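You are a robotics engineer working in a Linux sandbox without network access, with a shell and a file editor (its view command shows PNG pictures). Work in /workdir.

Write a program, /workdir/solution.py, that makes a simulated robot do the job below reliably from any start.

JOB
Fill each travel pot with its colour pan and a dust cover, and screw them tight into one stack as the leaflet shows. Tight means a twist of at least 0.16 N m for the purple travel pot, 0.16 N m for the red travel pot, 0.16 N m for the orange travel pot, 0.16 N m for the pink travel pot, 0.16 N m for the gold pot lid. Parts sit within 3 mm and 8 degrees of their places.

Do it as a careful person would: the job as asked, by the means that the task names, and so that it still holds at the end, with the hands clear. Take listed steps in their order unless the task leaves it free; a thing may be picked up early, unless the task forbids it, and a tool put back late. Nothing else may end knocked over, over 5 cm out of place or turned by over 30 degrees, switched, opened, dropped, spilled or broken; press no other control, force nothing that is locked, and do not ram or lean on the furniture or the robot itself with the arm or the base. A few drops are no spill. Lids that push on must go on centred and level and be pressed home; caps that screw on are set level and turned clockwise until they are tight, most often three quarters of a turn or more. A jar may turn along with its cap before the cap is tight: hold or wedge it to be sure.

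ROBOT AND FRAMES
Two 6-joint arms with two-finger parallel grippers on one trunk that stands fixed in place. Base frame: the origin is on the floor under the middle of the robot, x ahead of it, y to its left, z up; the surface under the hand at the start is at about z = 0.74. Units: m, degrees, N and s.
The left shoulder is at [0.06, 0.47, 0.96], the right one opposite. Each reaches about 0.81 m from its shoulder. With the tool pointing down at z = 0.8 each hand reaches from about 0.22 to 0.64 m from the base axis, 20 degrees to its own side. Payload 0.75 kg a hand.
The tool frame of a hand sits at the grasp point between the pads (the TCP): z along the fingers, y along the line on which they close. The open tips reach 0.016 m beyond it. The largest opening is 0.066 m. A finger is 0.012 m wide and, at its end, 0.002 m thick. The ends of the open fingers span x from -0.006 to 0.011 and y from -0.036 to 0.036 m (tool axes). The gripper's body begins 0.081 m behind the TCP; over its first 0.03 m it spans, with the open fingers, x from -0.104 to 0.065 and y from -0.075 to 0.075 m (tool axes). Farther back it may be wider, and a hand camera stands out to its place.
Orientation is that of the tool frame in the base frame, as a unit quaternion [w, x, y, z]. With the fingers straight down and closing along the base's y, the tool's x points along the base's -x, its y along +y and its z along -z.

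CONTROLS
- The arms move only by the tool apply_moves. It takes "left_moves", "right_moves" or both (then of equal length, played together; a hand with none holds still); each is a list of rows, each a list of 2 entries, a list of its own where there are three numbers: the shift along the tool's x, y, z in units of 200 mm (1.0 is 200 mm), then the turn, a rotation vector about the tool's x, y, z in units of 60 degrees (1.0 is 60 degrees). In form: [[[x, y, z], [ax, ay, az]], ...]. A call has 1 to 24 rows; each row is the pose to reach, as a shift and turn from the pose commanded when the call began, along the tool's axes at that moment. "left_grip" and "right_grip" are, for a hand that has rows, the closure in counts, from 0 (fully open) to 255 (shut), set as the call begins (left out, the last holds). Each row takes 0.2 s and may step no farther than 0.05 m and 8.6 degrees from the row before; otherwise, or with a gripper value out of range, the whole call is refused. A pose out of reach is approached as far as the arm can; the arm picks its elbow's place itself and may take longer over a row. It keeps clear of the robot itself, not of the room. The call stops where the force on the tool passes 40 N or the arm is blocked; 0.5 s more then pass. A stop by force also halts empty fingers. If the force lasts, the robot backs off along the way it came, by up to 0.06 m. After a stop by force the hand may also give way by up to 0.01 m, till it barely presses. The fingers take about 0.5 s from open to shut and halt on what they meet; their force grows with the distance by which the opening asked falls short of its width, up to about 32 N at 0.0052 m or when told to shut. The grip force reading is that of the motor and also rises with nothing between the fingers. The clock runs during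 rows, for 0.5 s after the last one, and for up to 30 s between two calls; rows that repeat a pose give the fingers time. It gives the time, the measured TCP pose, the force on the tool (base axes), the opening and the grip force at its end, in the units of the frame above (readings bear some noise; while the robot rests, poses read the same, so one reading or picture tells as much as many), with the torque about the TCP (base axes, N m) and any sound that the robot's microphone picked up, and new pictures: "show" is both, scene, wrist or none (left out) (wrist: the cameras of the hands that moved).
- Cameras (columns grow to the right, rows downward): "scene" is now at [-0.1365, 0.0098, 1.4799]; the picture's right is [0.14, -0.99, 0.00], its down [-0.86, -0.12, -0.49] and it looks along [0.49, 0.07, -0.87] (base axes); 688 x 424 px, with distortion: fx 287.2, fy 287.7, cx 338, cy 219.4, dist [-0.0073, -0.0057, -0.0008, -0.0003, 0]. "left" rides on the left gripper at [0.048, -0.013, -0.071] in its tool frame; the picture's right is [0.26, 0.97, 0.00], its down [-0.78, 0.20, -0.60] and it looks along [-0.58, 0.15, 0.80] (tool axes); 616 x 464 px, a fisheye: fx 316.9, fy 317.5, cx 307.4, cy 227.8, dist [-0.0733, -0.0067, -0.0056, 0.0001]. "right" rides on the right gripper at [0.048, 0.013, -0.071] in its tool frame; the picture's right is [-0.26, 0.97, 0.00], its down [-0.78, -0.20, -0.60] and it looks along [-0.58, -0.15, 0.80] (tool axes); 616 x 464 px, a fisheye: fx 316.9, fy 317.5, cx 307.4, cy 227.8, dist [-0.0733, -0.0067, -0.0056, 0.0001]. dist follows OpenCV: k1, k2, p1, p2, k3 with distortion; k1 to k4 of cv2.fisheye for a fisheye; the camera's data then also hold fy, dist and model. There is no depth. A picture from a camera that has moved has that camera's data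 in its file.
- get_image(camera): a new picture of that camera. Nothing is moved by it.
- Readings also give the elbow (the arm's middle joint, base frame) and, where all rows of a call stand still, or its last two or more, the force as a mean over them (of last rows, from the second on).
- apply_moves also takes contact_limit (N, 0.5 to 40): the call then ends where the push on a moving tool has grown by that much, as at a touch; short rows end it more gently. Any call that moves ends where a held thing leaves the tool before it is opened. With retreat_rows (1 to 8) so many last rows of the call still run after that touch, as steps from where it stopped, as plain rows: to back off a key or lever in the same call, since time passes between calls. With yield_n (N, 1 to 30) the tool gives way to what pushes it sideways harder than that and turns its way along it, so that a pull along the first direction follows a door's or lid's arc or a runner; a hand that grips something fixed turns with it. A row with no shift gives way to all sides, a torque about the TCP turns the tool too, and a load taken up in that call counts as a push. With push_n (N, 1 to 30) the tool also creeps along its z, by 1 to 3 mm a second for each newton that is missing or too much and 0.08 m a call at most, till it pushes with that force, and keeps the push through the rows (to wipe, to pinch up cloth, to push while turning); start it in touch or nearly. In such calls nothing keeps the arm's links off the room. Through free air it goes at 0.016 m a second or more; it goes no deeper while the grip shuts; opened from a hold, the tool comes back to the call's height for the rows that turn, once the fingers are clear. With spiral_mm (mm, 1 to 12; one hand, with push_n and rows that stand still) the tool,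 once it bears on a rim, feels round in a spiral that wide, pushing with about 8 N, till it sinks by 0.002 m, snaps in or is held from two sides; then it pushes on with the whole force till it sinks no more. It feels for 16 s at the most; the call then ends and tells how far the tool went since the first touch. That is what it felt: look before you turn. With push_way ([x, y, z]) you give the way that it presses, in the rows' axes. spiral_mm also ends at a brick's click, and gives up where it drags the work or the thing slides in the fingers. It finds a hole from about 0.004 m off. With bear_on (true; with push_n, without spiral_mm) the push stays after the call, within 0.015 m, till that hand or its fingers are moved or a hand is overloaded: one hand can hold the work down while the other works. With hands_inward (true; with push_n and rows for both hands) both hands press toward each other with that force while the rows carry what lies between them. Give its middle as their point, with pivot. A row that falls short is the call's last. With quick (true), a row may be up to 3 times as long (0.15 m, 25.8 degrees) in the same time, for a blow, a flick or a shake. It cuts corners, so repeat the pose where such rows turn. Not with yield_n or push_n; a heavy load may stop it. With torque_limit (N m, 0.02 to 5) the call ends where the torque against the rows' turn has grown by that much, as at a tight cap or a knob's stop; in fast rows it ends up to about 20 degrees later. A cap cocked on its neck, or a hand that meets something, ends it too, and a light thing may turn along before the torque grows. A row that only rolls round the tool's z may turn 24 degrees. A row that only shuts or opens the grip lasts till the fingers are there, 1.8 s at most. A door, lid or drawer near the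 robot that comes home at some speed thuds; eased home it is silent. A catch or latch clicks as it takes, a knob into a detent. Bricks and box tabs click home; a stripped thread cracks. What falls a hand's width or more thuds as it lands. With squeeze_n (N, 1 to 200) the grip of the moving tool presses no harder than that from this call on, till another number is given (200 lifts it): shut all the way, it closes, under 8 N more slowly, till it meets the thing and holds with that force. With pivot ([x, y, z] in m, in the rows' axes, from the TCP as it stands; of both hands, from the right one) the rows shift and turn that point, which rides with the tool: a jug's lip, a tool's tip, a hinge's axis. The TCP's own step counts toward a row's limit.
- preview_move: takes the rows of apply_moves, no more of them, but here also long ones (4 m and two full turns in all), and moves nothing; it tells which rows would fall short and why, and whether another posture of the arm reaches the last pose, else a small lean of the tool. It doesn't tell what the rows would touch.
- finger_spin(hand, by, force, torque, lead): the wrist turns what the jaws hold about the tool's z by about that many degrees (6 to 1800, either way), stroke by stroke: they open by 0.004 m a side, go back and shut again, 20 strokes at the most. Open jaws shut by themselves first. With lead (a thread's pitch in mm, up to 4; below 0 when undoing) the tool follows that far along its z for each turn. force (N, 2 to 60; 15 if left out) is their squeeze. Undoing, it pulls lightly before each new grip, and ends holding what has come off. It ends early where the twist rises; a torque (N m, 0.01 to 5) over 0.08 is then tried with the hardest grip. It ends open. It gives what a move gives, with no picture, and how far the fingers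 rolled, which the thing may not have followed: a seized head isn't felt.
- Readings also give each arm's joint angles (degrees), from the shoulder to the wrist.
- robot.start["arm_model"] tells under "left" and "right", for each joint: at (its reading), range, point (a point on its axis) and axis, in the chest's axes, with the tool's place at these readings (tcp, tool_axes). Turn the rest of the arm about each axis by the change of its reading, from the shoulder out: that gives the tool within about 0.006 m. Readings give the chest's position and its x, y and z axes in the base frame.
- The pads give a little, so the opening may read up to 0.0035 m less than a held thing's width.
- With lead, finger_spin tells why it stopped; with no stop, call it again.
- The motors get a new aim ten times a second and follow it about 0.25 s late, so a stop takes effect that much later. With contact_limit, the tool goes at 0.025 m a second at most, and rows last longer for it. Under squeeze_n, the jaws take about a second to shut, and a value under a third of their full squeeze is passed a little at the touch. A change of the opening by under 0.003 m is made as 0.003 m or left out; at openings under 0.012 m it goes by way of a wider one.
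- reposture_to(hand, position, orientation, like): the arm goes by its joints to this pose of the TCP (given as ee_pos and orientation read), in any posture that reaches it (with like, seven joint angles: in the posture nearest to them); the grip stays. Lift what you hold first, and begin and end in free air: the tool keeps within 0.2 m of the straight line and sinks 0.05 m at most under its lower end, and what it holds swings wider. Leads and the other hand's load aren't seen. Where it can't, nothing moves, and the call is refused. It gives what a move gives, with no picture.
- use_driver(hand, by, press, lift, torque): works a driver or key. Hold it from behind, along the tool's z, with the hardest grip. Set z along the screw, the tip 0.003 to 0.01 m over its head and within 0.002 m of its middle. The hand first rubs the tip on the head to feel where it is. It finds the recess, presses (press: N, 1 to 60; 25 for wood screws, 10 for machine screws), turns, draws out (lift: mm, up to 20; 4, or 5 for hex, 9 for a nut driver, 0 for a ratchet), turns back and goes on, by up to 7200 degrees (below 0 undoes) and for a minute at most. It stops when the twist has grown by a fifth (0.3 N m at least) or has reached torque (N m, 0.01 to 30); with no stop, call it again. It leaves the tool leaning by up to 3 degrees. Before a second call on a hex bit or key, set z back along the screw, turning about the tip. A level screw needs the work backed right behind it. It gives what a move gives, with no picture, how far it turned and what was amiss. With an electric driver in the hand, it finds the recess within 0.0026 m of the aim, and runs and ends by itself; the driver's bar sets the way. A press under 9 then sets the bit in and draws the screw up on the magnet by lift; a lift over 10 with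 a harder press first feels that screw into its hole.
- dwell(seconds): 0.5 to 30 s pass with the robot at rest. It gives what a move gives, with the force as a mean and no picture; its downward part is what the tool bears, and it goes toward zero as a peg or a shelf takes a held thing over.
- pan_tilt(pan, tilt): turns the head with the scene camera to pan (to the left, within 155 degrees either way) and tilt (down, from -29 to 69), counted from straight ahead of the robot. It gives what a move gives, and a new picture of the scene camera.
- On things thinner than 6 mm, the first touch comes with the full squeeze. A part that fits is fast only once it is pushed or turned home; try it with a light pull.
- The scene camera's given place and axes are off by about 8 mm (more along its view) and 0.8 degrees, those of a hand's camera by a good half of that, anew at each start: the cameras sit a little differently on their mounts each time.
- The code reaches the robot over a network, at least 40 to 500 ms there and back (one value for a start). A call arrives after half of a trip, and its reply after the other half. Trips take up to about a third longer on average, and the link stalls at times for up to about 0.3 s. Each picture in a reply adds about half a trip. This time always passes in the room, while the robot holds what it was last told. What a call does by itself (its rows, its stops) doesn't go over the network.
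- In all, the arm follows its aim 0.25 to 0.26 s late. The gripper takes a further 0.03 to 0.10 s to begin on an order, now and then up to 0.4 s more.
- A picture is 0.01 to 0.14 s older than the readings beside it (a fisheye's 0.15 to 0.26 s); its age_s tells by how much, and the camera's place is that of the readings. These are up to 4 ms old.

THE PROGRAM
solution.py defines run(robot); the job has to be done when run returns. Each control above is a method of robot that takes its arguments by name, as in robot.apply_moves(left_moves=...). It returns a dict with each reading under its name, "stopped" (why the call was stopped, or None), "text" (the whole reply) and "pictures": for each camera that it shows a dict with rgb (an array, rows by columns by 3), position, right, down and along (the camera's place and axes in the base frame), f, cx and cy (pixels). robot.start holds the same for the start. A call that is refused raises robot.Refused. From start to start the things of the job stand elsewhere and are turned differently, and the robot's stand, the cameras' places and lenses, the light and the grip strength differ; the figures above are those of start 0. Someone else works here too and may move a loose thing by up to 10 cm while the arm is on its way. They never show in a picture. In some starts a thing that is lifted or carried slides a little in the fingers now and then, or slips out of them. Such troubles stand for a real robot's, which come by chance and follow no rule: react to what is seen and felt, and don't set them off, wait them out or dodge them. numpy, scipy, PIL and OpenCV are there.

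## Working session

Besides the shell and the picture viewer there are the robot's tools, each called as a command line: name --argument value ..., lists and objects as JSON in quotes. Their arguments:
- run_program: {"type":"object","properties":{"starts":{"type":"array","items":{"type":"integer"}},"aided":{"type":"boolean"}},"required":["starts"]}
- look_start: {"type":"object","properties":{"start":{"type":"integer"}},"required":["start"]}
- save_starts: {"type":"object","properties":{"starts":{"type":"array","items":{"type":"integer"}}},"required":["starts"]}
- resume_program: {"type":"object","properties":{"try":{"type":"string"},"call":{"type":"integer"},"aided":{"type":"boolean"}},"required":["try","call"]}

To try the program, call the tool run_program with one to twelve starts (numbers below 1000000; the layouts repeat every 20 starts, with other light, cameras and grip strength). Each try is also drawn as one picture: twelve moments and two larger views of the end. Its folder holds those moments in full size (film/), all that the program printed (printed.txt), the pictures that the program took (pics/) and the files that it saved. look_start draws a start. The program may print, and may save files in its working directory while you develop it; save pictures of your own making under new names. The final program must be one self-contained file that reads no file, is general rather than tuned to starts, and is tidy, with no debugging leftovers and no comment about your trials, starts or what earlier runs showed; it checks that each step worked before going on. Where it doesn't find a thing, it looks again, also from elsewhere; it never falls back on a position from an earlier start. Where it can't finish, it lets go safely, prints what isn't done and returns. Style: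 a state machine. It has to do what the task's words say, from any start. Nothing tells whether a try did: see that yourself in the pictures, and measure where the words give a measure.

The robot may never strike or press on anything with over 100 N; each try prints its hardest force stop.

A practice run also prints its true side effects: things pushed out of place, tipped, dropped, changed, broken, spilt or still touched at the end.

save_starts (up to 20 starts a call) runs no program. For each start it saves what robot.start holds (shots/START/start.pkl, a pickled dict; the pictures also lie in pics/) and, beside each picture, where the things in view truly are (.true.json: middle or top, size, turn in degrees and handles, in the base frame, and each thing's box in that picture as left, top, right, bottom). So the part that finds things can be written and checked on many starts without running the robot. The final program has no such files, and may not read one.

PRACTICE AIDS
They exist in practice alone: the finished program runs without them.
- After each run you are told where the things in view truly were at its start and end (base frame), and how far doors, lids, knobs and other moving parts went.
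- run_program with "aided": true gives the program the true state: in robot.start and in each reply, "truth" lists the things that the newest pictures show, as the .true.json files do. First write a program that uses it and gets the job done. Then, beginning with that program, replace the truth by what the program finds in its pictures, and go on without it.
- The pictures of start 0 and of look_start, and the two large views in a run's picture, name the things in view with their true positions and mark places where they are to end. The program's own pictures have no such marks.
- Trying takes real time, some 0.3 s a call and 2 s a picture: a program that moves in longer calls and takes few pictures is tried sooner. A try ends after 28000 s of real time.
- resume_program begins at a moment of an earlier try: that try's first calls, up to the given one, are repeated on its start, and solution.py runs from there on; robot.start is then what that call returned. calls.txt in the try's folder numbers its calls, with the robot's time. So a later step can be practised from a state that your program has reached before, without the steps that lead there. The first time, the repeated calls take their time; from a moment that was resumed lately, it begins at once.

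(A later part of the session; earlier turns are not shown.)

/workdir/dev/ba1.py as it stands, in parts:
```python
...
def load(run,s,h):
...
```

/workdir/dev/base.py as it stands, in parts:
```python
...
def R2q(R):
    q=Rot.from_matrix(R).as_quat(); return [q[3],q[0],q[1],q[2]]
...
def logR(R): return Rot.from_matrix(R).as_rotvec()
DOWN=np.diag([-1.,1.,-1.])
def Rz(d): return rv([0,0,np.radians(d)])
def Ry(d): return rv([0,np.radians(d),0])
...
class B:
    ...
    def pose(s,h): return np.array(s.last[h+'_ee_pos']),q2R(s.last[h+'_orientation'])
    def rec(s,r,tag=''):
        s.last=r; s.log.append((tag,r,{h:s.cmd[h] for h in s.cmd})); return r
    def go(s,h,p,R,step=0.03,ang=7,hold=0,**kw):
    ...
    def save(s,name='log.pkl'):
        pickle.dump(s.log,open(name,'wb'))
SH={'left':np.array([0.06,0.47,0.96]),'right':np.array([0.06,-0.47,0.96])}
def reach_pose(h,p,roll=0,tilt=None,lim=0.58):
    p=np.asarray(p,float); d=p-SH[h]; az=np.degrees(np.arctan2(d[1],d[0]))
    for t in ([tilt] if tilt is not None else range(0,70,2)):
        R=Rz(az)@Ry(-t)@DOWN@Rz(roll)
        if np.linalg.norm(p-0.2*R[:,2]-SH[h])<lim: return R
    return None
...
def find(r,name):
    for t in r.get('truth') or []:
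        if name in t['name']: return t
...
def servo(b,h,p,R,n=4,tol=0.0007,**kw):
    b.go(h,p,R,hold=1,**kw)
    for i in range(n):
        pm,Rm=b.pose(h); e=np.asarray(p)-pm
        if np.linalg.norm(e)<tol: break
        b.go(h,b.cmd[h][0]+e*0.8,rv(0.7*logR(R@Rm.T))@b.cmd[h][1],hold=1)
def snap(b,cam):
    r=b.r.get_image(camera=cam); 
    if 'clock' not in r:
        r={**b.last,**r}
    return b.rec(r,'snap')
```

```bash
cd /workdir; for r in 006 007 008; do echo == $r; cat runs/${r}_start1/printed.txt | cut -c1-200; wc -l runs/${r}_start1/calls.txt; done; cat dev/e5.py; python3 -c "
import pickle
L=pickle.load(open('runs/007_start1/log.pkl','rb'))
print(L[-1][1]['text']); print(L[-1][1]['truth'][:3])"
```

```text
== 006
[53.8] turn p [ 0.3386 -0.1125  0.7915] e [0. 0. 0.] de [0. 0. 0.] F [-2.3, -3.5, 14.2] M [-0.39, -0.11, 0.1] w 0.0488 gf 24.3 q7 58.9
      purple travel: [0.337, -0.109, 0.785] yaw -150.0 tilt 1 z [0.769, 0.802]
      black balm: [0.337, -0.108, 0.756] yaw 116.0 tilt 1 z [0.74, 0.773]  
[55.7] turn p [ 0.3387 -0.1116  0.7912] e [0. 0. 0.] de [0. 0. 0.] F [-1.8, -3.6, 18.3] M [-0.52, 0.25, 0.07] w 0.0488 gf 24.1 q7 103.8
      purple travel: [0.337, -0.108, 0.785] yaw 165.0 tilt 1 z [0.769, 0.801]
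      black balm: [0.337, -0.108, 0.756] yaw 116.0 tilt 1 z [0.74, 0.772]  
[57.7] turn p [ 0.3402 -0.1111  0.7905] e [0. 0. 0.] de [0. 0. 0.] F [-1.4, -2.1, 14.3] M [-0.19, -0.1, 0.04] w 0.0488 gf 23.8 q7 149.2
      purple travel: [0.338, -0.108, 0.784] yaw 120.0 tilt 1 z [0.768, 0.801]
      black balm: [0.337, -0.108, 0.756] yaw 115.0 tilt 1 z [0.74, 0.772]  
[59.2] open p [ 0.3368 -0.1137  0.7811] e [0. 0. 0.] de [0. 0. 0.] F [0.3, 1.5, 2.1] M [0.05, -0.1, 0.08] w 0.0658 gf 0.0 q7 149.5  
[64.4] back p [ 0.3359 -0.1158  0.779 ] e [0. 0. 0.] de [0. 0. 0.] F [-1.9, -2.3, 1.8] M [0.1, 0.0, -0.09] w 0.0658 gf 0.0 q7 -164.9  
[66.0] shut p [ 0.336  -0.1159  0.7788] e [0. 0. 0.] de [0. 0. 0.] F [-1.8, -3.9, 3.2] M [0.13, -0.18, 0.01] w 0.0486 gf 23.8 q7 -165.4
      purple travel: [0.339, -0.108, 0.784] yaw 119.0 tilt 0 z [0.769, 0.8]
      black balm: [0.339, -0.108, 0.756] yaw 115.0 tilt 0 z [0.74, 0.771]  
[67.9] turn p [ 0.343  -0.1117  0.7781] e [0. 0. 0.] de [0. 0. 0.] F [-1.3, -2.5, 15.2] M [-0.26, -0.02, 0.11] w 0.0488 gf 24.1 q7 -121.3
      purple travel: [0.348, -0.109, 0.784] yaw 75.0 tilt 1 z [0.768, 0.8]
      black balm: [0.348, -0.108, 0.756] yaw 71.0 tilt 1 z [0.74, 0.772]  
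[69.8] turn p [ 0.3444 -0.1126  0.7777] e [0. 0. 0.] de [0. 0. 0.] F [1.0, -3.7, 17.0] M [-0.2, 0.12, 0.07] w 0.0486 gf 23.7 q7 -76.3
      purple travel: [0.346, -0.115, 0.784] yaw 29.0 tilt 0 z [0.768, 0.8]
      black balm: [0.346, -0.115, 0.756] yaw 24.0 tilt 0 z [0.74, 0.772]  
[71.6] turn p [ 0.3431 -0.1121  0.7768] e [0. 0. 0.] de [0. 0. 0.] F [-0.2, -2.2, 15.6] M [-0.12, -0.01, 0.13] w 0.0482 gf 23.5 q7 -31.5
      purple travel: [0.34, -0.116, 0.784] yaw -17.0 tilt 0 z [0.768, 0.8]
      black balm: [0.34, -0.116, 0.756] yaw -22.0 tilt 0 z [0.74, 0.771]  
[73.5] turn p [ 0.3433 -0.112   0.776 ] e [0. 0. 0.] de [0. 0. 0.] F [0.1, -2.8, 17.2] M [-0.45, 0.02, 0.07] w 0.048 gf 22.7 q7 13.4
      purple travel: [0.335, -0.113, 0.784] yaw -63.0 tilt 1 z [0.768, 0.801]
      black balm: [0.335, -0.113, 0.756] yaw -67.0 tilt 1 z [0.74, 0.772]  
[75.4] turn p [ 0.3458 -0.1144  0.7751] e [0. 0. 0.] de [0. 0. 0.] F [1.6, -1.9, 13.9] M [-0.25, 0.09, 0.07] w 0.048 gf 22.3 q7 58.7
      purple travel: [0.335, -0.109, 0.785] yaw -109.0 tilt 1 z [0.768, 0.801]
      black balm: [0.335, -0.109, 0.756] yaw -112.0 tilt 1 z [0.74, 0.772]  
[77.3] turn p [ 0.3459 -0.114   0.7742] e [0. 0. 0.] de [0. 0. 0.] F [1.3, -1.9, 15.1] M [0.01, 0.14, 0.12] w 0.048 gf 22.6 q7 103.6
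      purple travel: [0.338, -0.103, 0.784] yaw -156.0 tilt 0 z [0.768, 0.8]
      black balm: [0.338, -0.103, 0.756] yaw -157.0 tilt 0 z [0.74, 0.772]  
[79.2] turn p [ 0.3419 -0.1102  0.7727] e [0. 0. 0.] de [0. 0. 0.] F [0.8, 0.0, 16.6] M [-0.15, 0.06, 0.15] w 0.0476 gf 22.4 q7 148.7
      purple travel: [0.341, -0.097, 0.784] yaw 158.0 tilt 0 z [0.768, 0.8]
      black balm: [0.341, -0.097, 0.756] yaw 159.0 tilt 0 z [0.74, 0.771]  
[80.6] open p [ 0.3378 -0.1144  0.7636] e [0. 0. 0.] de [0. 0. 0.] F [1.2, 1.5, 2.9] M [-0.08, -0.01, 0.05] w 0.0656 gf 0.0 q7 149.1  
[85.8] back p [ 0.3361 -0.1152  0.7613] e [0. 0. 0.] de [0. 0. 0.] F [-1.9, -1.6, 2.1] M [0.13, 0.0, -0.04] w 0.0656 gf 0.1 q7 -165.0  
[88.1] shut p [ 0.336  -0.1153  0.7611] e [0. 0. 0.] de [0. 0. 0.] F [-2.1, -2.3, 2.9] M [0.15, -0.14, 0.06] w 0.0 gf 18.6 q7 -165.4
      purple travel: [0.378, -0.184, 0.784] yaw -144.0 tilt 0 z [0.769, 0.8]
      black balm: [0.378, -0.184, 0.756] yaw -143.0 tilt 0 z [0.74, 0.771]  
[89.9] turn p [ 0.337  -0.1161  0.7558] e [0. 0. 0.] de [0. 0. 0.] F [-3.6, -6.5, 11.2] M [0.12, -0.08, 0.01] w 0.0 gf 18.6 q7 -121.2
      purple travel: [0.378, -0.184, 0.784] yaw -144.0 tilt 0 z [0.769, 0.8]
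      black balm: [0.378, -0.184, 0.756] yaw -143.0 tilt 0 z [0.74, 0.771]  
[91.8] turn p [ 0.34   -0.1136  0.7561] e [0. 0. 0.] de [0. 0. 0.] F [-0.2, -1.2, 12.7] M [-0.33, 0.04, 0.12] w 0.0 gf 19.0 q7 -76.1
      purple travel: [0.378, -0.184, 0.784] yaw -144.0 tilt 0 z [0.769, 0.8]
      black balm: [0.378, -0.184, 0.756] yaw -143.0 tilt 0 z [0.74, 0.771]  
[93.7] turn p [ 0.346  -0.1134  0.7564] e [0. 0. 0.] de [0. 0. 0.] F [2.6, -1.5, 12.1] M [-0.1, 0.05, 0.0] w 0.0 gf 18.7 q7 -30.9
      purple travel: [0.378, -0.184, 0.784] yaw -144.0 tilt 0 z [0.769, 0.8]
      black balm: [0.378, -0.184, 0.756] yaw -143.0 tilt 0 z [0.74, 0.771]  
[95.6] turn p [ 0.3501 -0.117   0.7565] e [0. 0. 0.] de [0. 0. 0.] F [2.1, -5.3, 12.9] M [0.2, -0.06, 0.02] w 0.0 gf 18.9 q7 14.2
      purple travel: [0.378, -0.184, 0.784] yaw -144.0 tilt 0 z [0.769, 0.8]
      black balm: [0.378, -0.184, 0.756] yaw -143.0 tilt 0 z [0.74, 0.771]  
[97.5] turn p [ 0.3516 -0.1218  0.7562] e [0. 0. 0.] de [0. 0. 0.] F [0.8, -6.8, 13.8] M [0.23, -0.01, 0.01] w 0.0 gf 19.0 q7 59.0
      purple travel: [0.378, -0.184, 0.784] yaw -144.0 tilt 0 z [0.769, 0.8]
      black balm: [0.378, -0.184, 0.756] yaw -143.0 tilt 0 z [0.74, 0.771]  
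[99.3] turn p [ 0.3503 -0.1224  0.7558] e [0. 0. 0.] de [0. 0. 0.] F [1.7, -5.4, 11.4] M [-0.21, 0.11, 0.01] w 0.0 gf 18.7 q7 104.4
      purple travel: [0.378, -0.184, 0.784] yaw -144.0 tilt 0 z [0.769, 0.8]
      black balm: [0.378, -0.184, 0.756] yaw -143.0 tilt 0 z [0.74, 0.771]  
[101.3] turn p [ 0.3514 -0.1217  0.7559] e [0. 0. 0.] de [0. 0. 0.] F [2.0, -6.7, 16.1] M [0.02, -0.02, -0.02] w 0.0 gf 18.9 q7 149.3
      purple travel: [0.378, -0.184, 0.784] yaw -144.0 tilt 0 z [0.769, 0.8]
      black balm: [0.378, -0.184, 0.756] yaw -143.0 tilt 0 z [0.74, 0.771]  
75 runs/006_start1/calls.txt
== 007
[4.3] rep p [ 0.3755 -0.1248  0.8743] e [-4.5 -4.8 -5.7] de [-1.2  1.1 -0.4] F [-6.1, -6.0, 1.4] M [-0.2, 0.15, -0.01] w 0.066 gf 0.1 q7 0.3  
[5.4] dwell p [ 0.3769 -0.1232  0.8742] e [-3.1 -3.2 -5.8] de [-0.7  0.7 -0. ] F [-2.9, -2.9, 1.9] M [-0.18, 0.21, -0.06] w 0.066 gf 0.0 q7 0.0  
[6.5] dwell p [ 0.377  -0.1232  0.8742] e [-3.  -3.2 -5.8] de [-0.7  0.7 -0. ] F [-1.8, -3.6, 0.7] M [-0.12, 0.22, -0.05] w 0.066 gf 0.1 q7 0.0  
[8.1] dwell p [ 0.3771 -0.1231  0.8741] e [-2.9 -3.1 -5.9] de [-0.7  0.7 -0. ] F [-2.2, -2.9, 1.3] M [-0.13, 0.19, -0.05] w 0.066 gf 0.1 q7 0.0  
[10.7] dwell p [ 0.3773 -0.1229  0.874 ] e [-2.7 -2.9 -6. ] de [-0.7  0.7 -0. ] F [-1.4, -2.2, 1.0] M [-0.11, 0.17, -0.04] w 0.066 gf 0.1 q7 0.0  
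[15.3] dwell p [ 0.3775 -0.1228  0.8737] e [-2.5 -2.8 -6.3] de [-0.6  0.6  0.1] F [-1.7, -1.3, 1.1] M [-0.09, 0.12, -0.05] w 0.066 gf 0.0 q7 -0.1  
[24.0] dwell p [ 0.3777 -0.1226  0.8733] e [-2.3 -2.6 -6.7] de [-0.6  0.6  0.1] F [-2.3, -1.5, 0.9] M [-0.06, 0.07, -0.03] w 0.066 gf 0.0 q7 -0.1  
[117.6] dwell p [ 0.3786 -0.124   0.8677] e [ -1.4  -4.  -12.3] de [-1.3  1.3 -0. ] F [2.8, 2.5, -1.1] M [0.06, -0.05, -0.02] w 0.066 gf 0.1 q7 -0.3  
[118.7] dwell p [ 0.3786 -0.124   0.8678] e [ -1.4  -4.  -12.2] de [-1.3  1.3 -0. ] F [2.8, 1.8, -1.8] M [-0.01, -0.02, 0.03] w 0.066 gf 0.0 q7 -0.3  
[120.3] dwell p [ 0.3785 -0.1239  0.8679] e [ -1.5  -3.9 -12.1] de [-1.2  1.3 -0. ] F [2.4, 2.5, -2.2] M [0.04, -0.04, 0.0] w 0.066 gf 0.0 q7 -0.3  
[122.9] dwell p [ 0.3784 -0.1239  0.8683] e [ -1.6  -3.9 -11.7] de [-1.2  1.2 -0. ] F [1.8, 3.1, -1.4] M [0.06, -0.04, 0.0] w 0.066 gf 0.1 q7 -0.3  
[127.5] dwell p [ 0.3783 -0.1238  0.8687] e [ -1.7  -3.8 -11.3] de [-1.2  1.2 -0. ] F [3.0, 2.6, -1.2] M [0.01, -0.03, 0.01] w 0.066 gf 0.1 q7 -0.3  
[136.1] dwell p [ 0.3782 -0.1236  0.8694] e [ -1.8  -3.6 -10.6] de [-1.1  1.1 -0. ] F [1.3, 1.3, -0.9] M [0.01, 0.03, -0.01] w 0.066 gf 0.1 q7 -0.3  
[138.2] dwell up p [ 0.377  -0.1246  0.9003] e [ -3.   -4.6 -19.7] de [-1.8  1.8 -0. ] F [0.1, -1.0, -4.9] M [0.18, -0.17, 0.0] w 0.066 gf 0.0 q7 -0.3  
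[139.3] dwell up p [ 0.3771 -0.1245  0.9008] e [ -2.9  -4.5 -19.2] de [-1.8  1.7 -0. ] F [0.5, 0.1, -5.3] M [0.18, -0.18, -0.03] w 0.066 gf 0.1 q7 -0.3  
[141.0] dwell up p [ 0.3774 -0.1245  0.9014] e [ -2.6  -4.5 -18.6] de [-1.7  1.6 -0. ] F [0.9, 2.3, -5.9] M [0.15, -0.1, -0.01] w 0.066 gf 0.2 q7 -0.3  
[143.6] dwell up p [ 0.3776 -0.1241  0.9022] e [ -2.4  -4.1 -17.8] de [-1.6  1.7 -0. ] F [1.9, 1.9, -3.1] M [0.16, -0.12, 0.04] w 0.066 gf 0.1 q7 -0.3  
[148.2] dwell up p [ 0.378  -0.1235  0.9038] e [ -2.   -3.5 -16.2] de [-1.6  1.6 -0. ] F [1.6, 1.0, -2.5] M [0.09, -0.08, 0.04] w 0.066 gf 0.1 q7 -0.3  
[156.8] dwell up p [ 0.3782 -0.1231  0.9054] e [ -1.8  -3.1 -14.6] de [-1.3  1.3  0.1] F [2.0, 2.8, -2.0] M [0.06, -0.05, 0.03] w 0.066 gf 0.1 q7 -0.3  
[158.1] rep p [ 0.5766 -0.106   0.8685] e [ -3.4  -6.  -11.5] de [-1.   1.5 -0.4] F [-8.5, -5.2, 1.4] M [-0.2, 0.15, 0.04] w 0.066 gf 0.2 q7 0.1  
[159.2] dwell p [ 0.5773 -0.1054  0.8685] e [ -2.7  -5.4 -11.5] de [-0.9  1.2 -0.5] F [-12.6, -8.7, 0.2] M [-0.14, 0.08, 0.03] w 0.066 gf 0.1 q7 0.1  
[160.3] dwell p [ 0.5774 -0.1052  0.8687] e [ -2.6  -5.2 -11.3] de [-0.9  1.2 -0.5] F [-10.7, -7.8, 0.1] M [-0.13, 0.06, 0.0] w 0.066 gf 0.1 q7 0.1  
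[161.9] dwell p [ 0.5776 -0.1049  0.8688] e [ -2.4  -4.9 -11.2] de [-0.9  1.2 -0.4] F [-10.2, -7.1, -0.2] M [-0.11, 0.07, 0.0] w 0.066 gf 0.0 q7 0.1  
[164.5] dwell p [ 0.5779 -0.1044  0.8688] e [ -2.1  -4.4 -11.2] de [-0.7  1.2 -0.3] F [-9.2, -6.2, 1.0] M [-0.14, 0.02, 0.0] w 0.066 gf 0.1 q7 0.1  
[169.1] dwell p [ 0.5781 -0.1039  0.8689] e [ -1.9  -3.9 -11.1] de [-0.6  1.1 -0.3] F [-6.4, -4.3, 1.5] M [-0.08, 0.02, -0.01] w 0.066 gf 0.2 q7 0.1  
[177.8] dwell p [ 0.5781 -0.1033  0.8685] e [ -1.9  -3.3 -11.5] de [-0.6  1.1 -0.3] F [-4.0, -3.3, 0.9] M [-0.08, 0.04, 0.0] w 0.066 gf 0.1 q7 0.1  
[271.4] dwell p [ 0.5775 -0.1042  0.8597] e [ -2.5  -4.2 -20.3] de [-1.   1.7 -0.1] F [5.5, 3.6, -2.0] M [0.02, 0.1, 0.0] w 0.066 gf 0.1 q7 -0.2  
[272.5] dwell p [ 0.5775 -0.1042  0.8599] e [ -2.5  -4.2 -20.1] de [-1.   1.7 -0.1] F [4.5, 3.0, -1.9] M [0.03, 0.09, -0.01] w 0.066 gf 0.0 q7 -0.2  
[274.1] dwell p [ 0.5774 -0.1041  0.8601] e [ -2.6  -4.1 -19.9] de [-1.   1.7 -0.1] F [4.6, 3.0, -1.0] M [0.02, 0.1, 0.0] w 0.066 gf 0.1 q7 -0.2  
[276.7] dwell p [ 0.5772 -0.104   0.8602] e [ -2.8  -4.  -19.8] de [-1.   1.7 -0.1] F [4.1, 2.4, -1.6] M [0.02, 0.06, -0.01] w 0.066 gf 0.0 q7 -0.2  
[281.3] dwell p [ 0.5773 -0.1041  0.8609] e [ -2.7  -4.1 -19.1] de [-1.   1.7 -0.1] F [3.8, 2.3, -1.2] M [0.03, 0.06, -0.01] w 0.066 gf 0.0 q7 -0.2  
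[289.9] dwell p [ 0.5771 -0.1035  0.862 ] e [ -2.9  -3.5 -18. ] de [-0.9  1.6 -0.1] F [2.7, 1.5, -0.5] M [0.02, 0.04, -0.01] w 0.066 gf 0.1 q7 -0.2  
[292.0] dwell up p [ 0.576  -0.1043  0.8887] e [ -4.   -4.3 -31.3] de [-1.5  2.6 -0. ] F [0.8, 0.7, -5.5] M [0.16, -0.2, 0.02] w 0.066 gf 0.0 q7 -0.2  
[293.1] dwell up p [ 0.5762 -0.1044  0.8895] e [ -3.8  -4.4 -30.5] de [-1.5  2.5 -0. ] F [1.2, 1.0, -4.6] M [0.16, -0.15, -0.02] w 0.066 gf 0.0 q7 -0.2  
[294.8] dwell up p [ 0.5765 -0.1042  0.8904] e [ -3.5  -4.2 -29.6] de [-1.6  2.3 -0.1] F [1.6, 1.0, -3.7] M [0.12, -0.2, -0.03] w 0.066 gf 0.0 q7 -0.2  
[297.4] dwell up p [ 0.5767 -0.1042  0.8917] e [ -3.3  -4.2 -28.3] de [-1.4  2.3 -0. ] F [5.1, 3.5, -3.7] M [0.08, -0.12, 0.0] w 0.066 gf 0.0 q7 -0.2  
[302.0] dwell up p [ 0.577  -0.104   0.8937] e [ -3.   -4.  -26.3] de [-1.4  2.1 -0.1] F [5.7, 3.4, -1.8] M [0.09, -0.09, 0.01] w 0.066 gf 0.1 q7 -0.2  
[310.6] dwell up p [ 0.5772 -0.1035  0.8962] e [ -2.8  -3.5 -23.8] de [-1.2  2.  -0. ] F [4.4, 3.2, -1.6] M [0.01, -0.06, -0.01] w 0.066 gf 0.0 q7 -0.2  
clock: 310.6
left_ee_pos: [0.2484, 0.4006, 1.0186]
left_orientation: [0.0, -0.001, 1.0, -0.009]
left_wrist_force: [-1.0, 0.1, -0.4]
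left_mean force: [0.02, 0.05, -0.06]
left_moment: [0.0, 0.01, 0.01]
left_gripper_width: 0.066
left_finger_force: 0.1
left_joint angles: [19.2, -30.0, 0.0, 126.0, 1.0, 83.7, 19.2]
left_elbow: [-0.0331, 0.5019, 1.2502]
right_ee_pos: [0.5772, -0.1035, 0.8962]
right_orientation: [0.187, -0.298, 0.934, 0.061]
right_wrist_force: [4.4, 3.2, -1.6]
right_mean force: [4.49, 3.2, -2.4]
right_moment: [0.01, -0.06, -0.01]
right_gripper_width: 0.066
right_finger_force: 0.0
right_joint angles: [35.3, 46.9, 0.0, 51.0, 0.2, 59.5, -0.2]
right_elbow: [0.2719, -0.3199, 1.122]
chest position: [0.0001, -0.0, 0.9599]
chest axes: [[1.0, 0.0, 0.0], [0.0, 1.0, 0.0], [0.0, 0.0, 1.0]]
head pan, tilt: [-30.2, 51.1]
269 runs/007_start1/calls.txt
== 008
turn p [0.3378, -0.1141, 0.7921] F [-4.5, -6.0, 14.1] Mz 0.12 q7 58.8 w 0.0488 | [0.336, -0.11, 0.786] t2 [0.336, -0.109, 0.756] t2 yaw -150.0 119.0 rel 269.0  
turn p [0.3376, -0.1132, 0.7919] F [-0.9, -1.9, 11.5] Mz 0.08 q7 103.8 w 0.0488 | [0.336, -0.11, 0.785] t2 [0.336, -0.109, 0.756] t2 yaw 165.0 119.0 rel 314.0  
turn p [0.3386, -0.1133, 0.791] F [-2.8, -3.6, 8.7] Mz -0.06 q7 149.5 w 0.0488 | [0.336, -0.11, 0.784] t0 [0.336, -0.11, 0.756] t0 yaw 119.0 116.0 rel 357.0  
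up p [0.3367, -0.1161, 0.7912] F [2.3, 4.1, -0.1] Mz 0.03 q7 149.7 w 0.0488 | [0.334, -0.113, 0.784] t0 [0.334, -0.113, 0.756] t0 yaw 119.0 116.0 rel 357.0  
shut p [0.3352, -0.1173, 0.7907] F [-0.1, 0.2, -0.1] Mz 0.06 q7 -165.4 w 0.049 | [0.335, -0.112, 0.784] t0 [0.335, -0.112, 0.756] t0 yaw 119.0 116.0 rel 357.0  
press p [0.3377, -0.1143, 0.7906] F [-1.3, -2.3, 15.3] Mz -0.03 q7 -165.4 w 0.049 | [0.337, -0.108, 0.784] t0 [0.337, -0.108, 0.756] t0 yaw 119.0 116.0 rel 357.0  
turn p [0.3392, -0.1119, 0.7907] F [-1.7, -2.6, 16.3] Mz 0.1 q7 -121.3 w 0.049 | [0.339, -0.108, 0.785] t2 [0.339, -0.107, 0.756] t2 yaw 75.0 112.0 rel 37.0  
turn p [0.3395, -0.1108, 0.7904] F [-0.7, -0.9, 11.9] Mz 0.1 q7 -75.9 w 0.049 | [0.339, -0.109, 0.784] t2 [0.339, -0.108, 0.756] t2 yaw 29.0 111.0 rel 82.0  
turn p [0.3407, -0.1106, 0.7896] F [-1.9, -1.1, 13.6] Mz 0.11 q7 -31.3 w 0.0492 | [0.338, -0.109, 0.783] t1 [0.337, -0.109, 0.756] t1 yaw -16.0 112.0 rel 128.0  
turn p [0.3424, -0.1128, 0.7892] F [5.1, 4.4, 12.9] Mz -0.02 q7 14.2 w 0.049 | [0.338, -0.11, 0.784] t3 [0.337, -0.109, 0.757] t3 yaw -62.0 111.0 rel 173.0  
turn p [0.3435, -0.1143, 0.7891] F [3.6, 1.7, 13.2] Mz 0.08 q7 59.1 w 0.049 | [0.338, -0.11, 0.784] t4 [0.339, -0.108, 0.757] t4 yaw -107.0 106.0 rel 213.0  
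turn p [0.3421, -0.1147, 0.7881] F [0.5, -0.1, 9.2] Mz 0.13 q7 104.2 w 0.0488 | [0.338, -0.109, 0.783] t3 [0.339, -0.108, 0.757] t3 yaw -152.0 105.0 rel 257.0  
turn p [0.3409, -0.1144, 0.7869] F [-1.4, -3.6, 8.9] Mz 0.11 q7 149.0 w 0.0488 | [0.339, -0.108, 0.782] t1 [0.339, -0.107, 0.756] t1 yaw 163.0 104.0 rel 301.0  
up p [0.3365, -0.1175, 0.7871] F [5.2, 5.9, 1.0] Mz -0.02 q7 149.6 w 0.0488 | [0.335, -0.111, 0.782] t1 [0.334, -0.111, 0.756] t1 yaw 162.0 104.0 rel 302.0  
shut p [0.3342, -0.1181, 0.7876] F [2.0, 2.0, 0.7] Mz -0.01 q7 -165.1 w 0.049 | [0.335, -0.112, 0.782] t0 [0.335, -0.112, 0.756] t0 yaw 163.0 104.0 rel 301.0  
press p [0.3375, -0.1139, 0.7872] F [-3.0, -4.1, 16.2] Mz -0.07 q7 -165.0 w 0.049 | [0.338, -0.108, 0.782] t0 [0.338, -0.108, 0.756] t0 yaw 163.0 104.0 rel 301.0  
turn p [0.3384, -0.1112, 0.7871] F [1.4, 1.5, 13.6] Mz 0.09 q7 -121.3 w 0.049 | [0.34, -0.108, 0.782] t2 [0.34, -0.107, 0.756] t2 yaw 119.0 101.0 rel 342.0  
turn p [0.3392, -0.111, 0.7869] F [-1.1, -1.5, 9.5] Mz 0.07 q7 -76.4 w 0.049 | [0.339, -0.11, 0.782] t2 [0.339, -0.109, 0.756] t2 yaw 74.0 97.0 rel 23.0  
turn p [0.3412, -0.1128, 0.7865] F [0.3, -1.3, 9.9] Mz 0.12 q7 -31.3 w 0.049 | [0.338, -0.113, 0.781] t0 [0.338, -0.112, 0.756] t0 yaw 29.0 53.0 rel 24.0  
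turn p [0.3424, -0.1118, 0.7871] F [2.1, 2.2, 11.7] Mz 0.09 q7 13.6 w 0.049 | [0.337, -0.11, 0.782] t3 [0.336, -0.109, 0.757] t3 yaw -16.0 11.0 rel 27.0  
turn p [0.3442, -0.1142, 0.7871] F [4.2, 2.9, 13.5] Mz 0.09 q7 58.7 w 0.0488 | [0.338, -0.11, 0.782] t4 [0.338, -0.108, 0.757] t4 yaw -60.0 -34.0 rel 26.0  
turn p [0.3436, -0.1147, 0.787] F [5.5, 2.2, 10.7] Mz 0.07 q7 103.6 w 0.0488 | [0.339, -0.108, 0.782] t4 [0.34, -0.107, 0.757] t4 yaw -106.0 -79.0 rel 27.0  
turn p [0.3432, -0.1153, 0.786] F [2.2, -2.4, 11.1] Mz 0.12 q7 148.7 w 0.0488 | [0.341, -0.107, 0.782] t2 [0.342, -0.107, 0.756] t2 yaw -151.0 -124.0 rel 27.0  
up p [0.3368, -0.1182, 0.786] F [5.5, 5.6, -0.8] Mz 0.04 q7 149.4 w 0.0488 | [0.335, -0.11, 0.782] t1 [0.335, -0.111, 0.756] t1 yaw -151.0 -124.0 rel 27.0  
shut p [0.3337, -0.1177, 0.7866] F [4.0, 5.5, -1.0] Mz 0.03 q7 -165.6 w 0.0492 | [0.335, -0.111, 0.781] t0 [0.335, -0.111, 0.756] t0 yaw -151.0 -124.0 rel 27.0  
press p [0.339, -0.1111, 0.7854] F [-5.0, -5.8, 22.8] Mz -0.05 q7 -165.5 w 0.0492 | [0.341, -0.104, 0.781] t0 [0.34, -0.104, 0.756] t0 yaw -151.0 -124.0 rel 27.0  
turn p [0.345, -0.1099, 0.7851] F [1.6, 0.8, 15.9] Mz 0.09 q7 -121.3 w 0.0492 | [0.348, -0.106, 0.781] t1 [0.348, -0.106, 0.756] t1 yaw 165.0 -165.0 rel 30.0  
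turn p [0.3477, -0.1123, 0.7848] F [0.1, -3.0, 17.2] Mz 0.21 q7 -76.7 w 0.0492 | [0.348, -0.112, 0.781] t0 [0.348, -0.112, 0.756] t0 yaw 119.0 149.0 rel 30.0  
turn p [0.344, -0.1093, 0.7845] F [1.1, 0.5, 15.5] Mz 0.17 q7 -31.7 w 0.049 | [0.341, -0.11, 0.781] t1 [0.341, -0.11, 0.756] t1 yaw 74.0 104.0 rel 30.0  
turn p [0.3442, -0.1101, 0.7833] F [0.7, -1.1, 14.5] Mz 0.13 q7 13.1 w 0.049 | [0.338, -0.109, 0.781] t1 [0.338, -0.109, 0.756] t1 yaw 29.0 59.0 rel 30.0  
turn p [0.347, -0.113, 0.7828] F [2.0, -1.8, 15.1] Mz 0.18 q7 58.2 w 0.049 | [0.34, -0.108, 0.782] t2 [0.34, -0.108, 0.756] t1 yaw -16.0 14.0 rel 30.0  
turn p [0.3465, -0.1135, 0.782] F [4.6, 2.0, 14.2] Mz 0.15 q7 103.5 w 0.049 | [0.341, -0.105, 0.781] t1 [0.342, -0.105, 0.756] t1 yaw -62.0 -32.0 rel 30.0  
turn p [0.3412, -0.1097, 0.7816] F [1.9, 2.4, 12.6] Mz 0.14 q7 148.6 w 0.0488 | [0.34, -0.101, 0.781] t1 [0.339, -0.101, 0.756] t1 yaw -107.0 -77.0 rel 30.0  
92 runs/008_start1/calls.txt
def run(robot):
    b=B(robot); h='right'
    b.go('left',[0.25,0.40,1.02],DOWN)
    for p,t in (([0.38,-0.12,0.88],0),([0.58,-0.10,0.88],25)):
        p=np.array(p); R=reach_pose(h,p,0,t)
        r=robot.reposture_to(hand=h,position=list(p),orientation=R2q(R)); b.cmd[h]=(p,R); b.rec(r,'rep'); brief(b,h,'rep')
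        for d in (0.5,0.5,1,2,4,8):
            b.rec(robot.dwell(seconds=d),'dwell'); brief(b,h,'dwell')
        rad=p-SH[h]; rad[2]=0; rad/=np.linalg.norm(rad); tan=np.cross([0,0,1],rad)
        for name,u in (('z',np.array([0,0,-1.])),('rad',-rad),('tan',tan)):
            for k in list(range(1,13))+list(range(11,-8,-1))+list(range(-6,1)):
                b.go(h,p+u*0.002*k,R); b.log[-1]=(name,)+b.log[-1][1:]
        for d in (0.5,0.5,1,2,4,8):
            b.rec(robot.dwell(seconds=d),'dwell'); brief(b,h,'dwell')
        b.go(h,p+[0,0,0.04],R)
        for d in (0.5,0.5,1,2,4,8):
            b.rec(robot.dwell(seconds=d),'dwell'); brief(b,h,'dwell up')
    print(b.last['text'])
    b.save()
clock: 310.6
left_ee_pos: [0.2484, 0.4006, 1.0186]
left_orientation: [0.0, -0.001, 1.0, -0.009]
left_wrist_force: [-1.0, 0.1, -0.4]
left_mean force: [0.02, 0.05, -0.06]
left_moment: [0.0, 0.01, 0.01]
left_gripper_width: 0.066
left_finger_force: 0.1
left_joint angles: [19.2, -30.0, 0.0, 126.0, 1.0, 83.7, 19.2]
left_elbow: [-0.0331, 0.5019, 1.2502]
right_ee_pos: [0.5772, -0.1035, 0.8962]
right_orientation: [0.187, -0.298, 0.934, 0.061]
right_wrist_force: [4.4, 3.2, -1.6]
right_mean force: [4.49, 3.2, -2.4]
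right_moment: [0.01, -0.06, -0.01]
right_gripper_width: 0.066
right_finger_force: 0.0
right_joint angles: [35.3, 46.9, 0.0, 51.0, 0.2, 59.5, -0.2]
right_elbow: [0.2719, -0.3199, 1.122]
chest position: [0.0001, -0.0, 0.9599]
chest axes: [[1.0, 0.0, 0.0], [0.0, 1.0, 0.0], [0.0, 0.0, 1.0]]
head pan, tilt: [-30.2, 51.1]Traceback (most recent call last):
  File "<string>", line 4, in <module>
    print(L[-1][1]['text']); print(L[-1][1]['truth'][:3])
                                   ~~~~~~~~^^^^^^^^^
KeyError: 'truth'
```

```bash
cd /workdir; cat > dev/e7.py <<'EOF'
def run(robot):
    b=B(robot); h='right'; N=('purple travel','black balm')
    def rep(tag):
        r=b.last; P=find(r,N[0]);K=find(r,N[1])
        lag=np.degrees(logR(b.pose(h)[1].T@b.cmd[h][1]))[2]
        s=f"{tag} F {r[h+'_wrist_force']} Mz {r[h+'_moment'][2]} lag {lag:.2f} q7 {r[h+'_joint angles'][6]} w {r[h+'_gripper_width']} L {r['left_ee_pos']} {r['left_gripper_width']}"
        if P and K: s+=f" | {P['centre']} t{P['tilt']} {K['centre']} t{K['tilt']} yaw {P['yaw']} {K['yaw']} rel {(K['yaw']-P['yaw'])%360}"
        ex=[l for l in r['text'].split('\n') if not l.startswith(('left_','right_','clock','chest','head','taken'))]
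        print(s,r['stopped'] or '',ex or '')
    p=b.pose(h)[0]; R=reach_pose(h,p,0,0)
    b.go(h,*b.cmd[h],hold=3,right_grip=0)
    b.go(h,p+[0,0,0.09],b.cmd[h][1])
    robot.reposture_to(hand=h,position=list(p+[0,0,0.09]),orientation=R2q(R)); b.cmd[h]=(p+[0,0,0.09],R)
    # holder direction
    d=p-SH['left']; az=np.degrees(np.arctan2(d[1],d[0]))
    R=Rz(az)@DOWN@Rz(180)@Rz(0)
    R=Rz(az)@DOWN     # camera (+x) toward the holder
    b.go(h,p+[0,0,0.09],R)
    servo(b,h,p+[0,0,0.001],R); b.go(h,*b.cmd[h],hold=3,right_grip=255,show='wrist'); rep('grip')
    up=0.075
    servo(b,h,p+[0,0,up],R); snap(b,h); rep('lift')
    K=np.array(find(b.last,N[1])['centre'])-[0,0,0.006]
    RL=Rz(az)@Ry(-90)@DOWN; u=RL[:,2]
    pre=K-0.09*u+[0,0,0.04]
    r=robot.reposture_to(hand='left',position=list(pre),orientation=R2q(RL)); b.cmd['left']=(pre,RL); b.rec(r)
    servo(b,'left',K-0.06*u,RL)
    c=b.cmd['left']
    print(robot.preview_move(left_moves=[[[0,0,k*0.01/0.2],[0,0,0]] for k in range(1,12)])['text'])
    b.go('left',c[0]+0.06*u,c[1],step=0.01,hold=1); rep('in')
    servo(b,'left',K,RL,show='both'); b.go('left',*b.cmd['left'],show='both'); rep('in')
    b.go('left',*b.cmd['left'],hold=4,left_grip=255,show='both'); snap(b,h); rep('hold')
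    for i in range(22):
        b.go(h,b.cmd[h][0],b.cmd[h][1]@Rz(4),hold=1,show='wrist'); rep('turn')
    b.go(h,b.cmd[h][0],b.pose(h)[1],hold=1,show='wrist'); rep('relax')
    b.save()
EOF
cat dev/base.py dev/e7.py > solution.py; sed -n 76,86p runs/008_start1/calls.txt; grep -n "" runs/008_start1/printed.txt | cut -c1-12 | tr '\n' ' '
```

```text
76 99.6 s apply_moves
77 101.5 s apply_moves
78 103.4 s apply_moves
79 105.2 s apply_moves
80 106.3 s apply_moves
81 107.7 s apply_moves
82 110.3 s apply_moves
83 112.9 s apply_moves
84 114.5 s apply_moves
85 115.8 s apply_moves
86 117.7 s apply_moves
1:turn p [0. 2:turn p [0. 3:turn p [0. 4:up p [0.33 5:shut p [0. 6:press p [0 7:turn p [0. 8:turn p [0. 9:turn p [0. 10:turn p [0 11:turn p [0 12:turn p [0 13:turn p [0 14:up p [0.3 15:shut p [0 16:press p [ 17:turn p [0 18:turn p [0 19:turn p [0 20:turn p [0 21:turn p [0 22:turn p [0 23:turn p [0 24:up p [0.3 25:shut p [0 26:press p [ 27:turn p [0 28:turn p [0 29:turn p [0 30:turn p [0 31:turn p [0 32:turn p [0 33:turn p [0 
```

resume_program --try "008_start1" --call 84 --aided true

```text
start 1: the program ran to its end; ended at 181 s after 55 calls; force stops 0; side effects: stack foot is still touched; stack purple is still touched; picture: runs/010_start1/film.png
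truly, at the start (base frame, m): black balm pot middle [0.333, -0.113, 0.756], turned 122.0 degrees; purple colour pan middle [0.607, 0.036, 0.745], turned -15.0 degrees; dust cover middle [0.66, -0.095, 0.745], turned 35.0 degrees; red colour pan middle [0.345, 0.083, 0.745], turned -162.0 degrees; dust cover middle [0.568, -0.051, 0.745], turned -90.0 degrees; orange colour pan middle [0.552, -0.131, 0.745], turned -5.0 degrees; dust cover middle [0.376, -0.342, 0.745], turned -83.0 degrees; pink colour pan middle [0.454, -0.28, 0.745], turned 142.0 degrees; dust cover middle [0.344, -0.257, 0.745], turned 16.0 degrees; purple travel pot middle [0.475, -0.154, 0.756], turned -106.0 degrees; red travel pot middle [0.359, 0.001, 0.756], turned 175.0 degrees; orange travel pot middle [0.63, -0.19, 0.756], turned -85.0 degrees; pink travel pot middle [0.447, 0.068, 0.756], turned 173.0 degrees; gold pot lid middle [0.449, -0.073, 0.746], turned -124.0 degrees; micellar water bottle middle [0.378, -0.47, 0.791], turned -90.0 degrees; white bottle cap middle [0.448, -0.47, 0.749], turned -90.0 degrees
truly, at the end (base frame, m): black balm pot middle [0.327, -0.106, 0.842], turned -149.0 degrees; purple colour pan middle [0.607, 0.036, 0.745], turned -15.0 degrees; dust cover middle [0.66, -0.095, 0.745], turned 35.0 degrees; red colour pan middle [0.345, 0.083, 0.745], turned -162.0 degrees; dust cover middle [0.568, -0.051, 0.745], turned -90.0 degrees; orange colour pan middle [0.552, -0.131, 0.745], turned -5.0 degrees; dust cover middle [0.376, -0.342, 0.745], turned -83.0 degrees; pink colour pan middle [0.454, -0.28, 0.745], turned 142.0 degrees; dust cover middle [0.344, -0.257, 0.745], turned 16.0 degrees; purple travel pot middle [0.33, -0.111, 0.867], turned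 -171.0 degrees; red travel pot middle [0.359, 0.001, 0.756], turned 175.0 degrees; orange travel pot middle [0.63, -0.19, 0.756], turned -85.0 degrees; pink travel pot middle [0.447, 0.068, 0.756], turned 173.0 degrees; gold pot lid middle [0.449, -0.073, 0.746], turned -124.0 degrees; micellar water bottle middle [0.378, -0.47, 0.791], turned -90.0 degrees; white bottle cap middle [0.448, -0.47, 0.749], turned -90.0 degrees
64] t5 [0.326, -0.106, 0.839] t5 yaw 168.0 -144.0 rel 48.0  ['right hand out of reach, approached as far as the arm can: row 1 (row 1: joint 6 at its end (1 is at the shoulder); short by 0.001 m and 3.0 degrees)', "right joints allow a turn about the tool's z of: [0.0, -350.0]"]
turn F [0.5, 6.0, 2.0] Mz 0.72 lag 16.69 q7 171.5 w 0.0488 L [0.3305, -0.1104, 0.8249] 0.0446 | [0.327, -0.108, 0.864] t6 [0.326, -0.106, 0.839] t6 yaw 165.0 -146.0 rel 49.0  ['right hand out of reach, approached as far as the arm can: row 1 (row 1: joint 6 at its end (1 is at the shoulder); short by 0.002 m and 3.0 degrees)', "right joints allow a turn about the tool's z of: [0.0, -350.0]"]
turn F [0.2, 5.7, 2.1] Mz 0.73 lag 20.43 q7 171.5 w 0.0488 L [0.3307, -0.1104, 0.825] 0.0446 | [0.327, -0.108, 0.864] t6 [0.326, -0.105, 0.839] t6 yaw 165.0 -146.0 rel 49.0  ['right hand out of reach, approached as far as the arm can: row 1 (row 1: joint 6 at its end (1 is at the shoulder); short by 0.002 m and 3.0 degrees)', "right joints allow a turn about the tool's z of: [0.0, -350.0]"]
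turn F [2.4, 9.5, 3.0] Mz 0.7 lag 23.64 q7 171.5 w 0.0488 L [0.3314, -0.1099, 0.8251] 0.0444 | [0.328, -0.108, 0.864] t7 [0.327, -0.105, 0.839] t7 yaw 164.0 -147.0 rel 49.0  ['right hand out of reach, approached as far as the arm can: row 1 (row 1: joint 6 at its end (1 is at the shoulder); short by 0.001 m and 3.0 degrees)', "right joints allow a turn about the tool's z of: [0.0, -350.0]"]
turn F [0.1, 7.1, 2.0] Mz 0.71 lag 27.22 q7 171.5 w 0.0488 L [0.3315, -0.1099, 0.8252] 0.0444 | [0.328, -0.108, 0.865] t7 [0.327, -0.105, 0.84] t7 yaw 164.0 -148.0 rel 48.0  ['right hand out of reach, approached as far as the arm can: row 1 (row 1: joint 6 at its end (1 is at the shoulder); short by 0.002 m and 3.0 degrees)', "right joints allow a turn about the tool's z of: [0.0, -350.0]"]
turn F [-1.1, 6.0, 1.3] Mz 0.73 lag 30.86 q7 171.5 w 0.0488 L [0.3315, -0.11, 0.8253] 0.0444 | [0.328, -0.108, 0.865] t8 [0.327, -0.105, 0.84] t8 yaw 164.0 -148.0 rel 48.0  ['right hand out of reach, approached as far as the arm can: row 1 (row 1: joint 6 at its end (1 is at the shoulder); short by 0.001 m and 3.0 degrees)', "right joints allow a turn about the tool's z of: [0.0, -350.0]"]
relax F [-9.3, -2.2, -1.1] Mz -0.12 lag 25.55 q7 142.8 w 0.0488 L [0.3312, -0.1112, 0.8276] 0.0444 | [0.33, -0.111, 0.867] t12 [0.327, -0.106, 0.842] t12 yaw -171.0 -149.0 rel 22.0  ["right joints allow a turn about the tool's z of: [30.0, -310.0]"]
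```

```bash
cd /workdir; head -n 32 runs/010_start1/printed.txt | sed 's/\["right joints allow.*//; s/\[.right hand out.*//' | cut -c1-210; ls runs/010_start1/pics | head -20
```

```text
grip F [2.2, 2.8, 0.3] Mz -0.01 lag -0.10 q7 117.4 w 0.0488 L [0.2486, 0.4006, 1.0183] 0.066 | [0.329, -0.113, 0.781] t0 [0.329, -0.113, 0.756] t0 yaw -150.0 -123.0 rel 27.0  
lift F [8.1, 8.5, -2.0] Mz 0.06 lag 0.15 q7 117.0 w 0.0488 L [0.2486, 0.4006, 1.0183] 0.066 | [0.33, -0.111, 0.859] t1 [0.33, -0.111, 0.833] t1 yaw -150.0 -123.0 rel 27.0  
every row is in reach
in F [4.4, 5.2, -3.3] Mz 0.02 lag -0.01 q7 117.0 w 0.0488 L [0.3301, -0.1127, 0.8369] 0.066 | [0.33, -0.112, 0.86] t1 [0.33, -0.112, 0.834] t1 yaw -150.0 -123.0 rel 27.0  ["left joints allow a turn about the to
in F [2.6, 5.0, -2.7] Mz 0.02 lag -0.01 q7 117.0 w 0.0488 L [0.3293, -0.1098, 0.8217] 0.066 | [0.33, -0.112, 0.86] t1 [0.33, -0.112, 0.835] t1 yaw -150.0 -123.0 rel 27.0  ["left joints allow a turn about the to
hold F [3.3, 3.2, -0.9] Mz -0.02 lag -0.01 q7 117.1 w 0.0488 L [0.3315, -0.1091, 0.8219] 0.0468 | [0.33, -0.112, 0.861] t1 [0.33, -0.112, 0.835] t1 yaw -150.0 -123.0 rel 27.0  
turn F [4.0, 5.1, 0.2] Mz 0.12 lag 1.10 q7 120.1 w 0.0488 L [0.3317, -0.109, 0.8221] 0.0468 | [0.33, -0.112, 0.861] t1 [0.33, -0.112, 0.835] t1 yaw -153.0 -123.0 rel 30.0  
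turn F [5.3, 4.7, 0.8] Mz 0.22 lag 1.95 q7 123.3 w 0.0488 L [0.3319, -0.109, 0.8223] 0.0468 | [0.33, -0.112, 0.861] t1 [0.33, -0.111, 0.836] t1 yaw -156.0 -123.0 rel 33.0  
turn F [5.3, 7.8, -0.3] Mz 0.25 lag 2.19 q7 126.9 w 0.0488 L [0.3318, -0.1091, 0.8223] 0.0468 | [0.33, -0.112, 0.861] t1 [0.33, -0.111, 0.836] t1 yaw -160.0 -123.0 rel 37.0  
turn F [3.5, 3.9, -0.8] Mz 0.3 lag 2.44 q7 130.8 w 0.0488 L [0.3319, -0.1091, 0.8225] 0.0468 | [0.33, -0.112, 0.861] t1 [0.33, -0.111, 0.836] t1 yaw -163.0 -123.0 rel 40.0  
turn F [2.8, 4.6, -1.1] Mz 0.35 lag 2.53 q7 134.7 w 0.0488 L [0.3318, -0.1091, 0.8226] 0.0468 | [0.33, -0.112, 0.861] t1 [0.33, -0.112, 0.836] t1 yaw -167.0 -123.0 rel 44.0  
turn F [4.0, 3.7, -0.5] Mz 0.35 lag 2.64 q7 138.5 w 0.0488 L [0.332, -0.1091, 0.8228] 0.0468 | [0.331, -0.112, 0.862] t1 [0.331, -0.111, 0.836] t1 yaw -171.0 -123.0 rel 48.0  
turn F [3.1, 3.9, 0.5] Mz 0.51 lag 3.64 q7 141.6 w 0.0488 L [0.332, -0.1094, 0.8232] 0.0464 | [0.33, -0.111, 0.862] t1 [0.33, -0.111, 0.837] t1 yaw -174.0 -125.0 rel 49.0  
turn F [-1.6, -1.8, -1.2] Mz 0.5 lag 3.75 q7 145.7 w 0.0488 L [0.3308, -0.1097, 0.8234] 0.046 | [0.329, -0.111, 0.862] t2 [0.329, -0.11, 0.837] t2 yaw -177.0 -129.0 rel 48.0  
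turn F [1.7, 4.1, 0.0] Mz 0.62 lag 4.11 q7 149.4 w 0.0488 L [0.3306, -0.1098, 0.8235] 0.0456 | [0.328, -0.11, 0.862] t2 [0.328, -0.109, 0.837] t2 yaw 179.0 -132.0 rel 49.0  
turn F [-3.1, -2.5, -0.8] Mz 0.59 lag 4.11 q7 153.5 w 0.0488 L [0.3306, -0.1099, 0.8237] 0.0454 | [0.327, -0.109, 0.863] t3 [0.327, -0.108, 0.837] t3 yaw 176.0 -136.0 rel 48.0  
turn F [-1.0, 0.3, -0.7] Mz 0.6 lag 4.95 q7 156.9 w 0.0488 L [0.3303, -0.1102, 0.8239] 0.0452 | [0.326, -0.108, 0.863] t3 [0.326, -0.107, 0.838] t3 yaw 172.0 -139.0 rel 49.0  
turn F [0.5, 3.4, 0.4] Mz 0.64 lag 4.84 q7 161.2 w 0.0488 L [0.3301, -0.1104, 0.8239] 0.0448 | [0.325, -0.107, 0.863] t3 [0.325, -0.106, 0.838] t3 yaw 169.0 -143.0 rel 48.0  
turn F [-0.1, 2.9, -0.7] Mz 0.82 lag 6.30 q7 163.7 w 0.0488 L [0.3306, -0.1101, 0.824] 0.0448 | [0.326, -0.107, 0.863] t3 [0.326, -0.106, 0.838] t3 yaw 169.0 -143.0 rel 48.0  
turn F [0.5, 3.4, 1.4] Mz 0.87 lag 6.58 q7 167.5 w 0.0486 L [0.3305, -0.1102, 0.8242] 0.0448 | [0.326, -0.107, 0.863] t4 [0.326, -0.106, 0.838] t4 yaw 168.0 -143.0 rel 49.0  
turn F [-0.1, 1.6, -0.4] Mz 1.0 lag 8.26 q7 169.5 w 0.0488 L [0.3304, -0.1103, 0.8244] 0.0448 | [0.327, -0.108, 0.864] t4 [0.326, -0.106, 0.838] t4 yaw 168.0 -144.0 rel 48.0  
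turn F [-0.9, 1.9, 0.3] Mz 0.9 lag 11.49 q7 169.8 w 0.0488 L [0.3304, -0.1103, 0.8245] 0.0448 | [0.327, -0.108, 0.864] t5 [0.326, -0.106, 0.839] t5 yaw 168.0 -144.0 rel 48.0  
turn F [-0.6, 2.3, 0.7] Mz 0.9 lag 14.96 q7 169.8 w 0.0488 L [0.3306, -0.1104, 0.8248] 0.0448 | [0.327, -0.108, 0.864] t5 [0.326, -0.106, 0.839] t5 yaw 168.0 -144.0 rel 48.0  
turn F [0.5, 6.0, 2.0] Mz 0.72 lag 16.69 q7 171.5 w 0.0488 L [0.3305, -0.1104, 0.8249] 0.0446 | [0.327, -0.108, 0.864] t6 [0.326, -0.106, 0.839] t6 yaw 165.0 -146.0 rel 49.0  
turn F [0.2, 5.7, 2.1] Mz 0.73 lag 20.43 q7 171.5 w 0.0488 L [0.3307, -0.1104, 0.825] 0.0446 | [0.327, -0.108, 0.864] t6 [0.326, -0.105, 0.839] t6 yaw 165.0 -146.0 rel 49.0  
turn F [2.4, 9.5, 3.0] Mz 0.7 lag 23.64 q7 171.5 w 0.0488 L [0.3314, -0.1099, 0.8251] 0.0444 | [0.328, -0.108, 0.864] t7 [0.327, -0.105, 0.839] t7 yaw 164.0 -147.0 rel 49.0  
turn F [0.1, 7.1, 2.0] Mz 0.71 lag 27.22 q7 171.5 w 0.0488 L [0.3315, -0.1099, 0.8252] 0.0444 | [0.328, -0.108, 0.865] t7 [0.327, -0.105, 0.84] t7 yaw 164.0 -148.0 rel 48.0  
turn F [-1.1, 6.0, 1.3] Mz 0.73 lag 30.86 q7 171.5 w 0.0488 L [0.3315, -0.11, 0.8253] 0.0444 | [0.328, -0.108, 0.865] t8 [0.327, -0.105, 0.84] t8 yaw 164.0 -148.0 rel 48.0  
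relax F [-9.3, -2.2, -1.1] Mz -0.12 lag 25.55 q7 142.8 w 0.0488 L [0.3312, -0.1112, 0.8276] 0.0444 | [0.33, -0.111, 0.867] t12 [0.327, -0.106, 0.842] t12 yaw -171.0 -149.0 rel 22.0  
106_right.json
106_right.png
118_right.json
118_right.png
125_right.json
125_right.png
135_left.json
135_left.png
135_scene.json
135_scene.png
140_left.json
140_left.png
140_scene.json
140_scene.png
141_left.json
141_left.png
141_scene.json
141_scene.png
142_right.json
142_right.png
```

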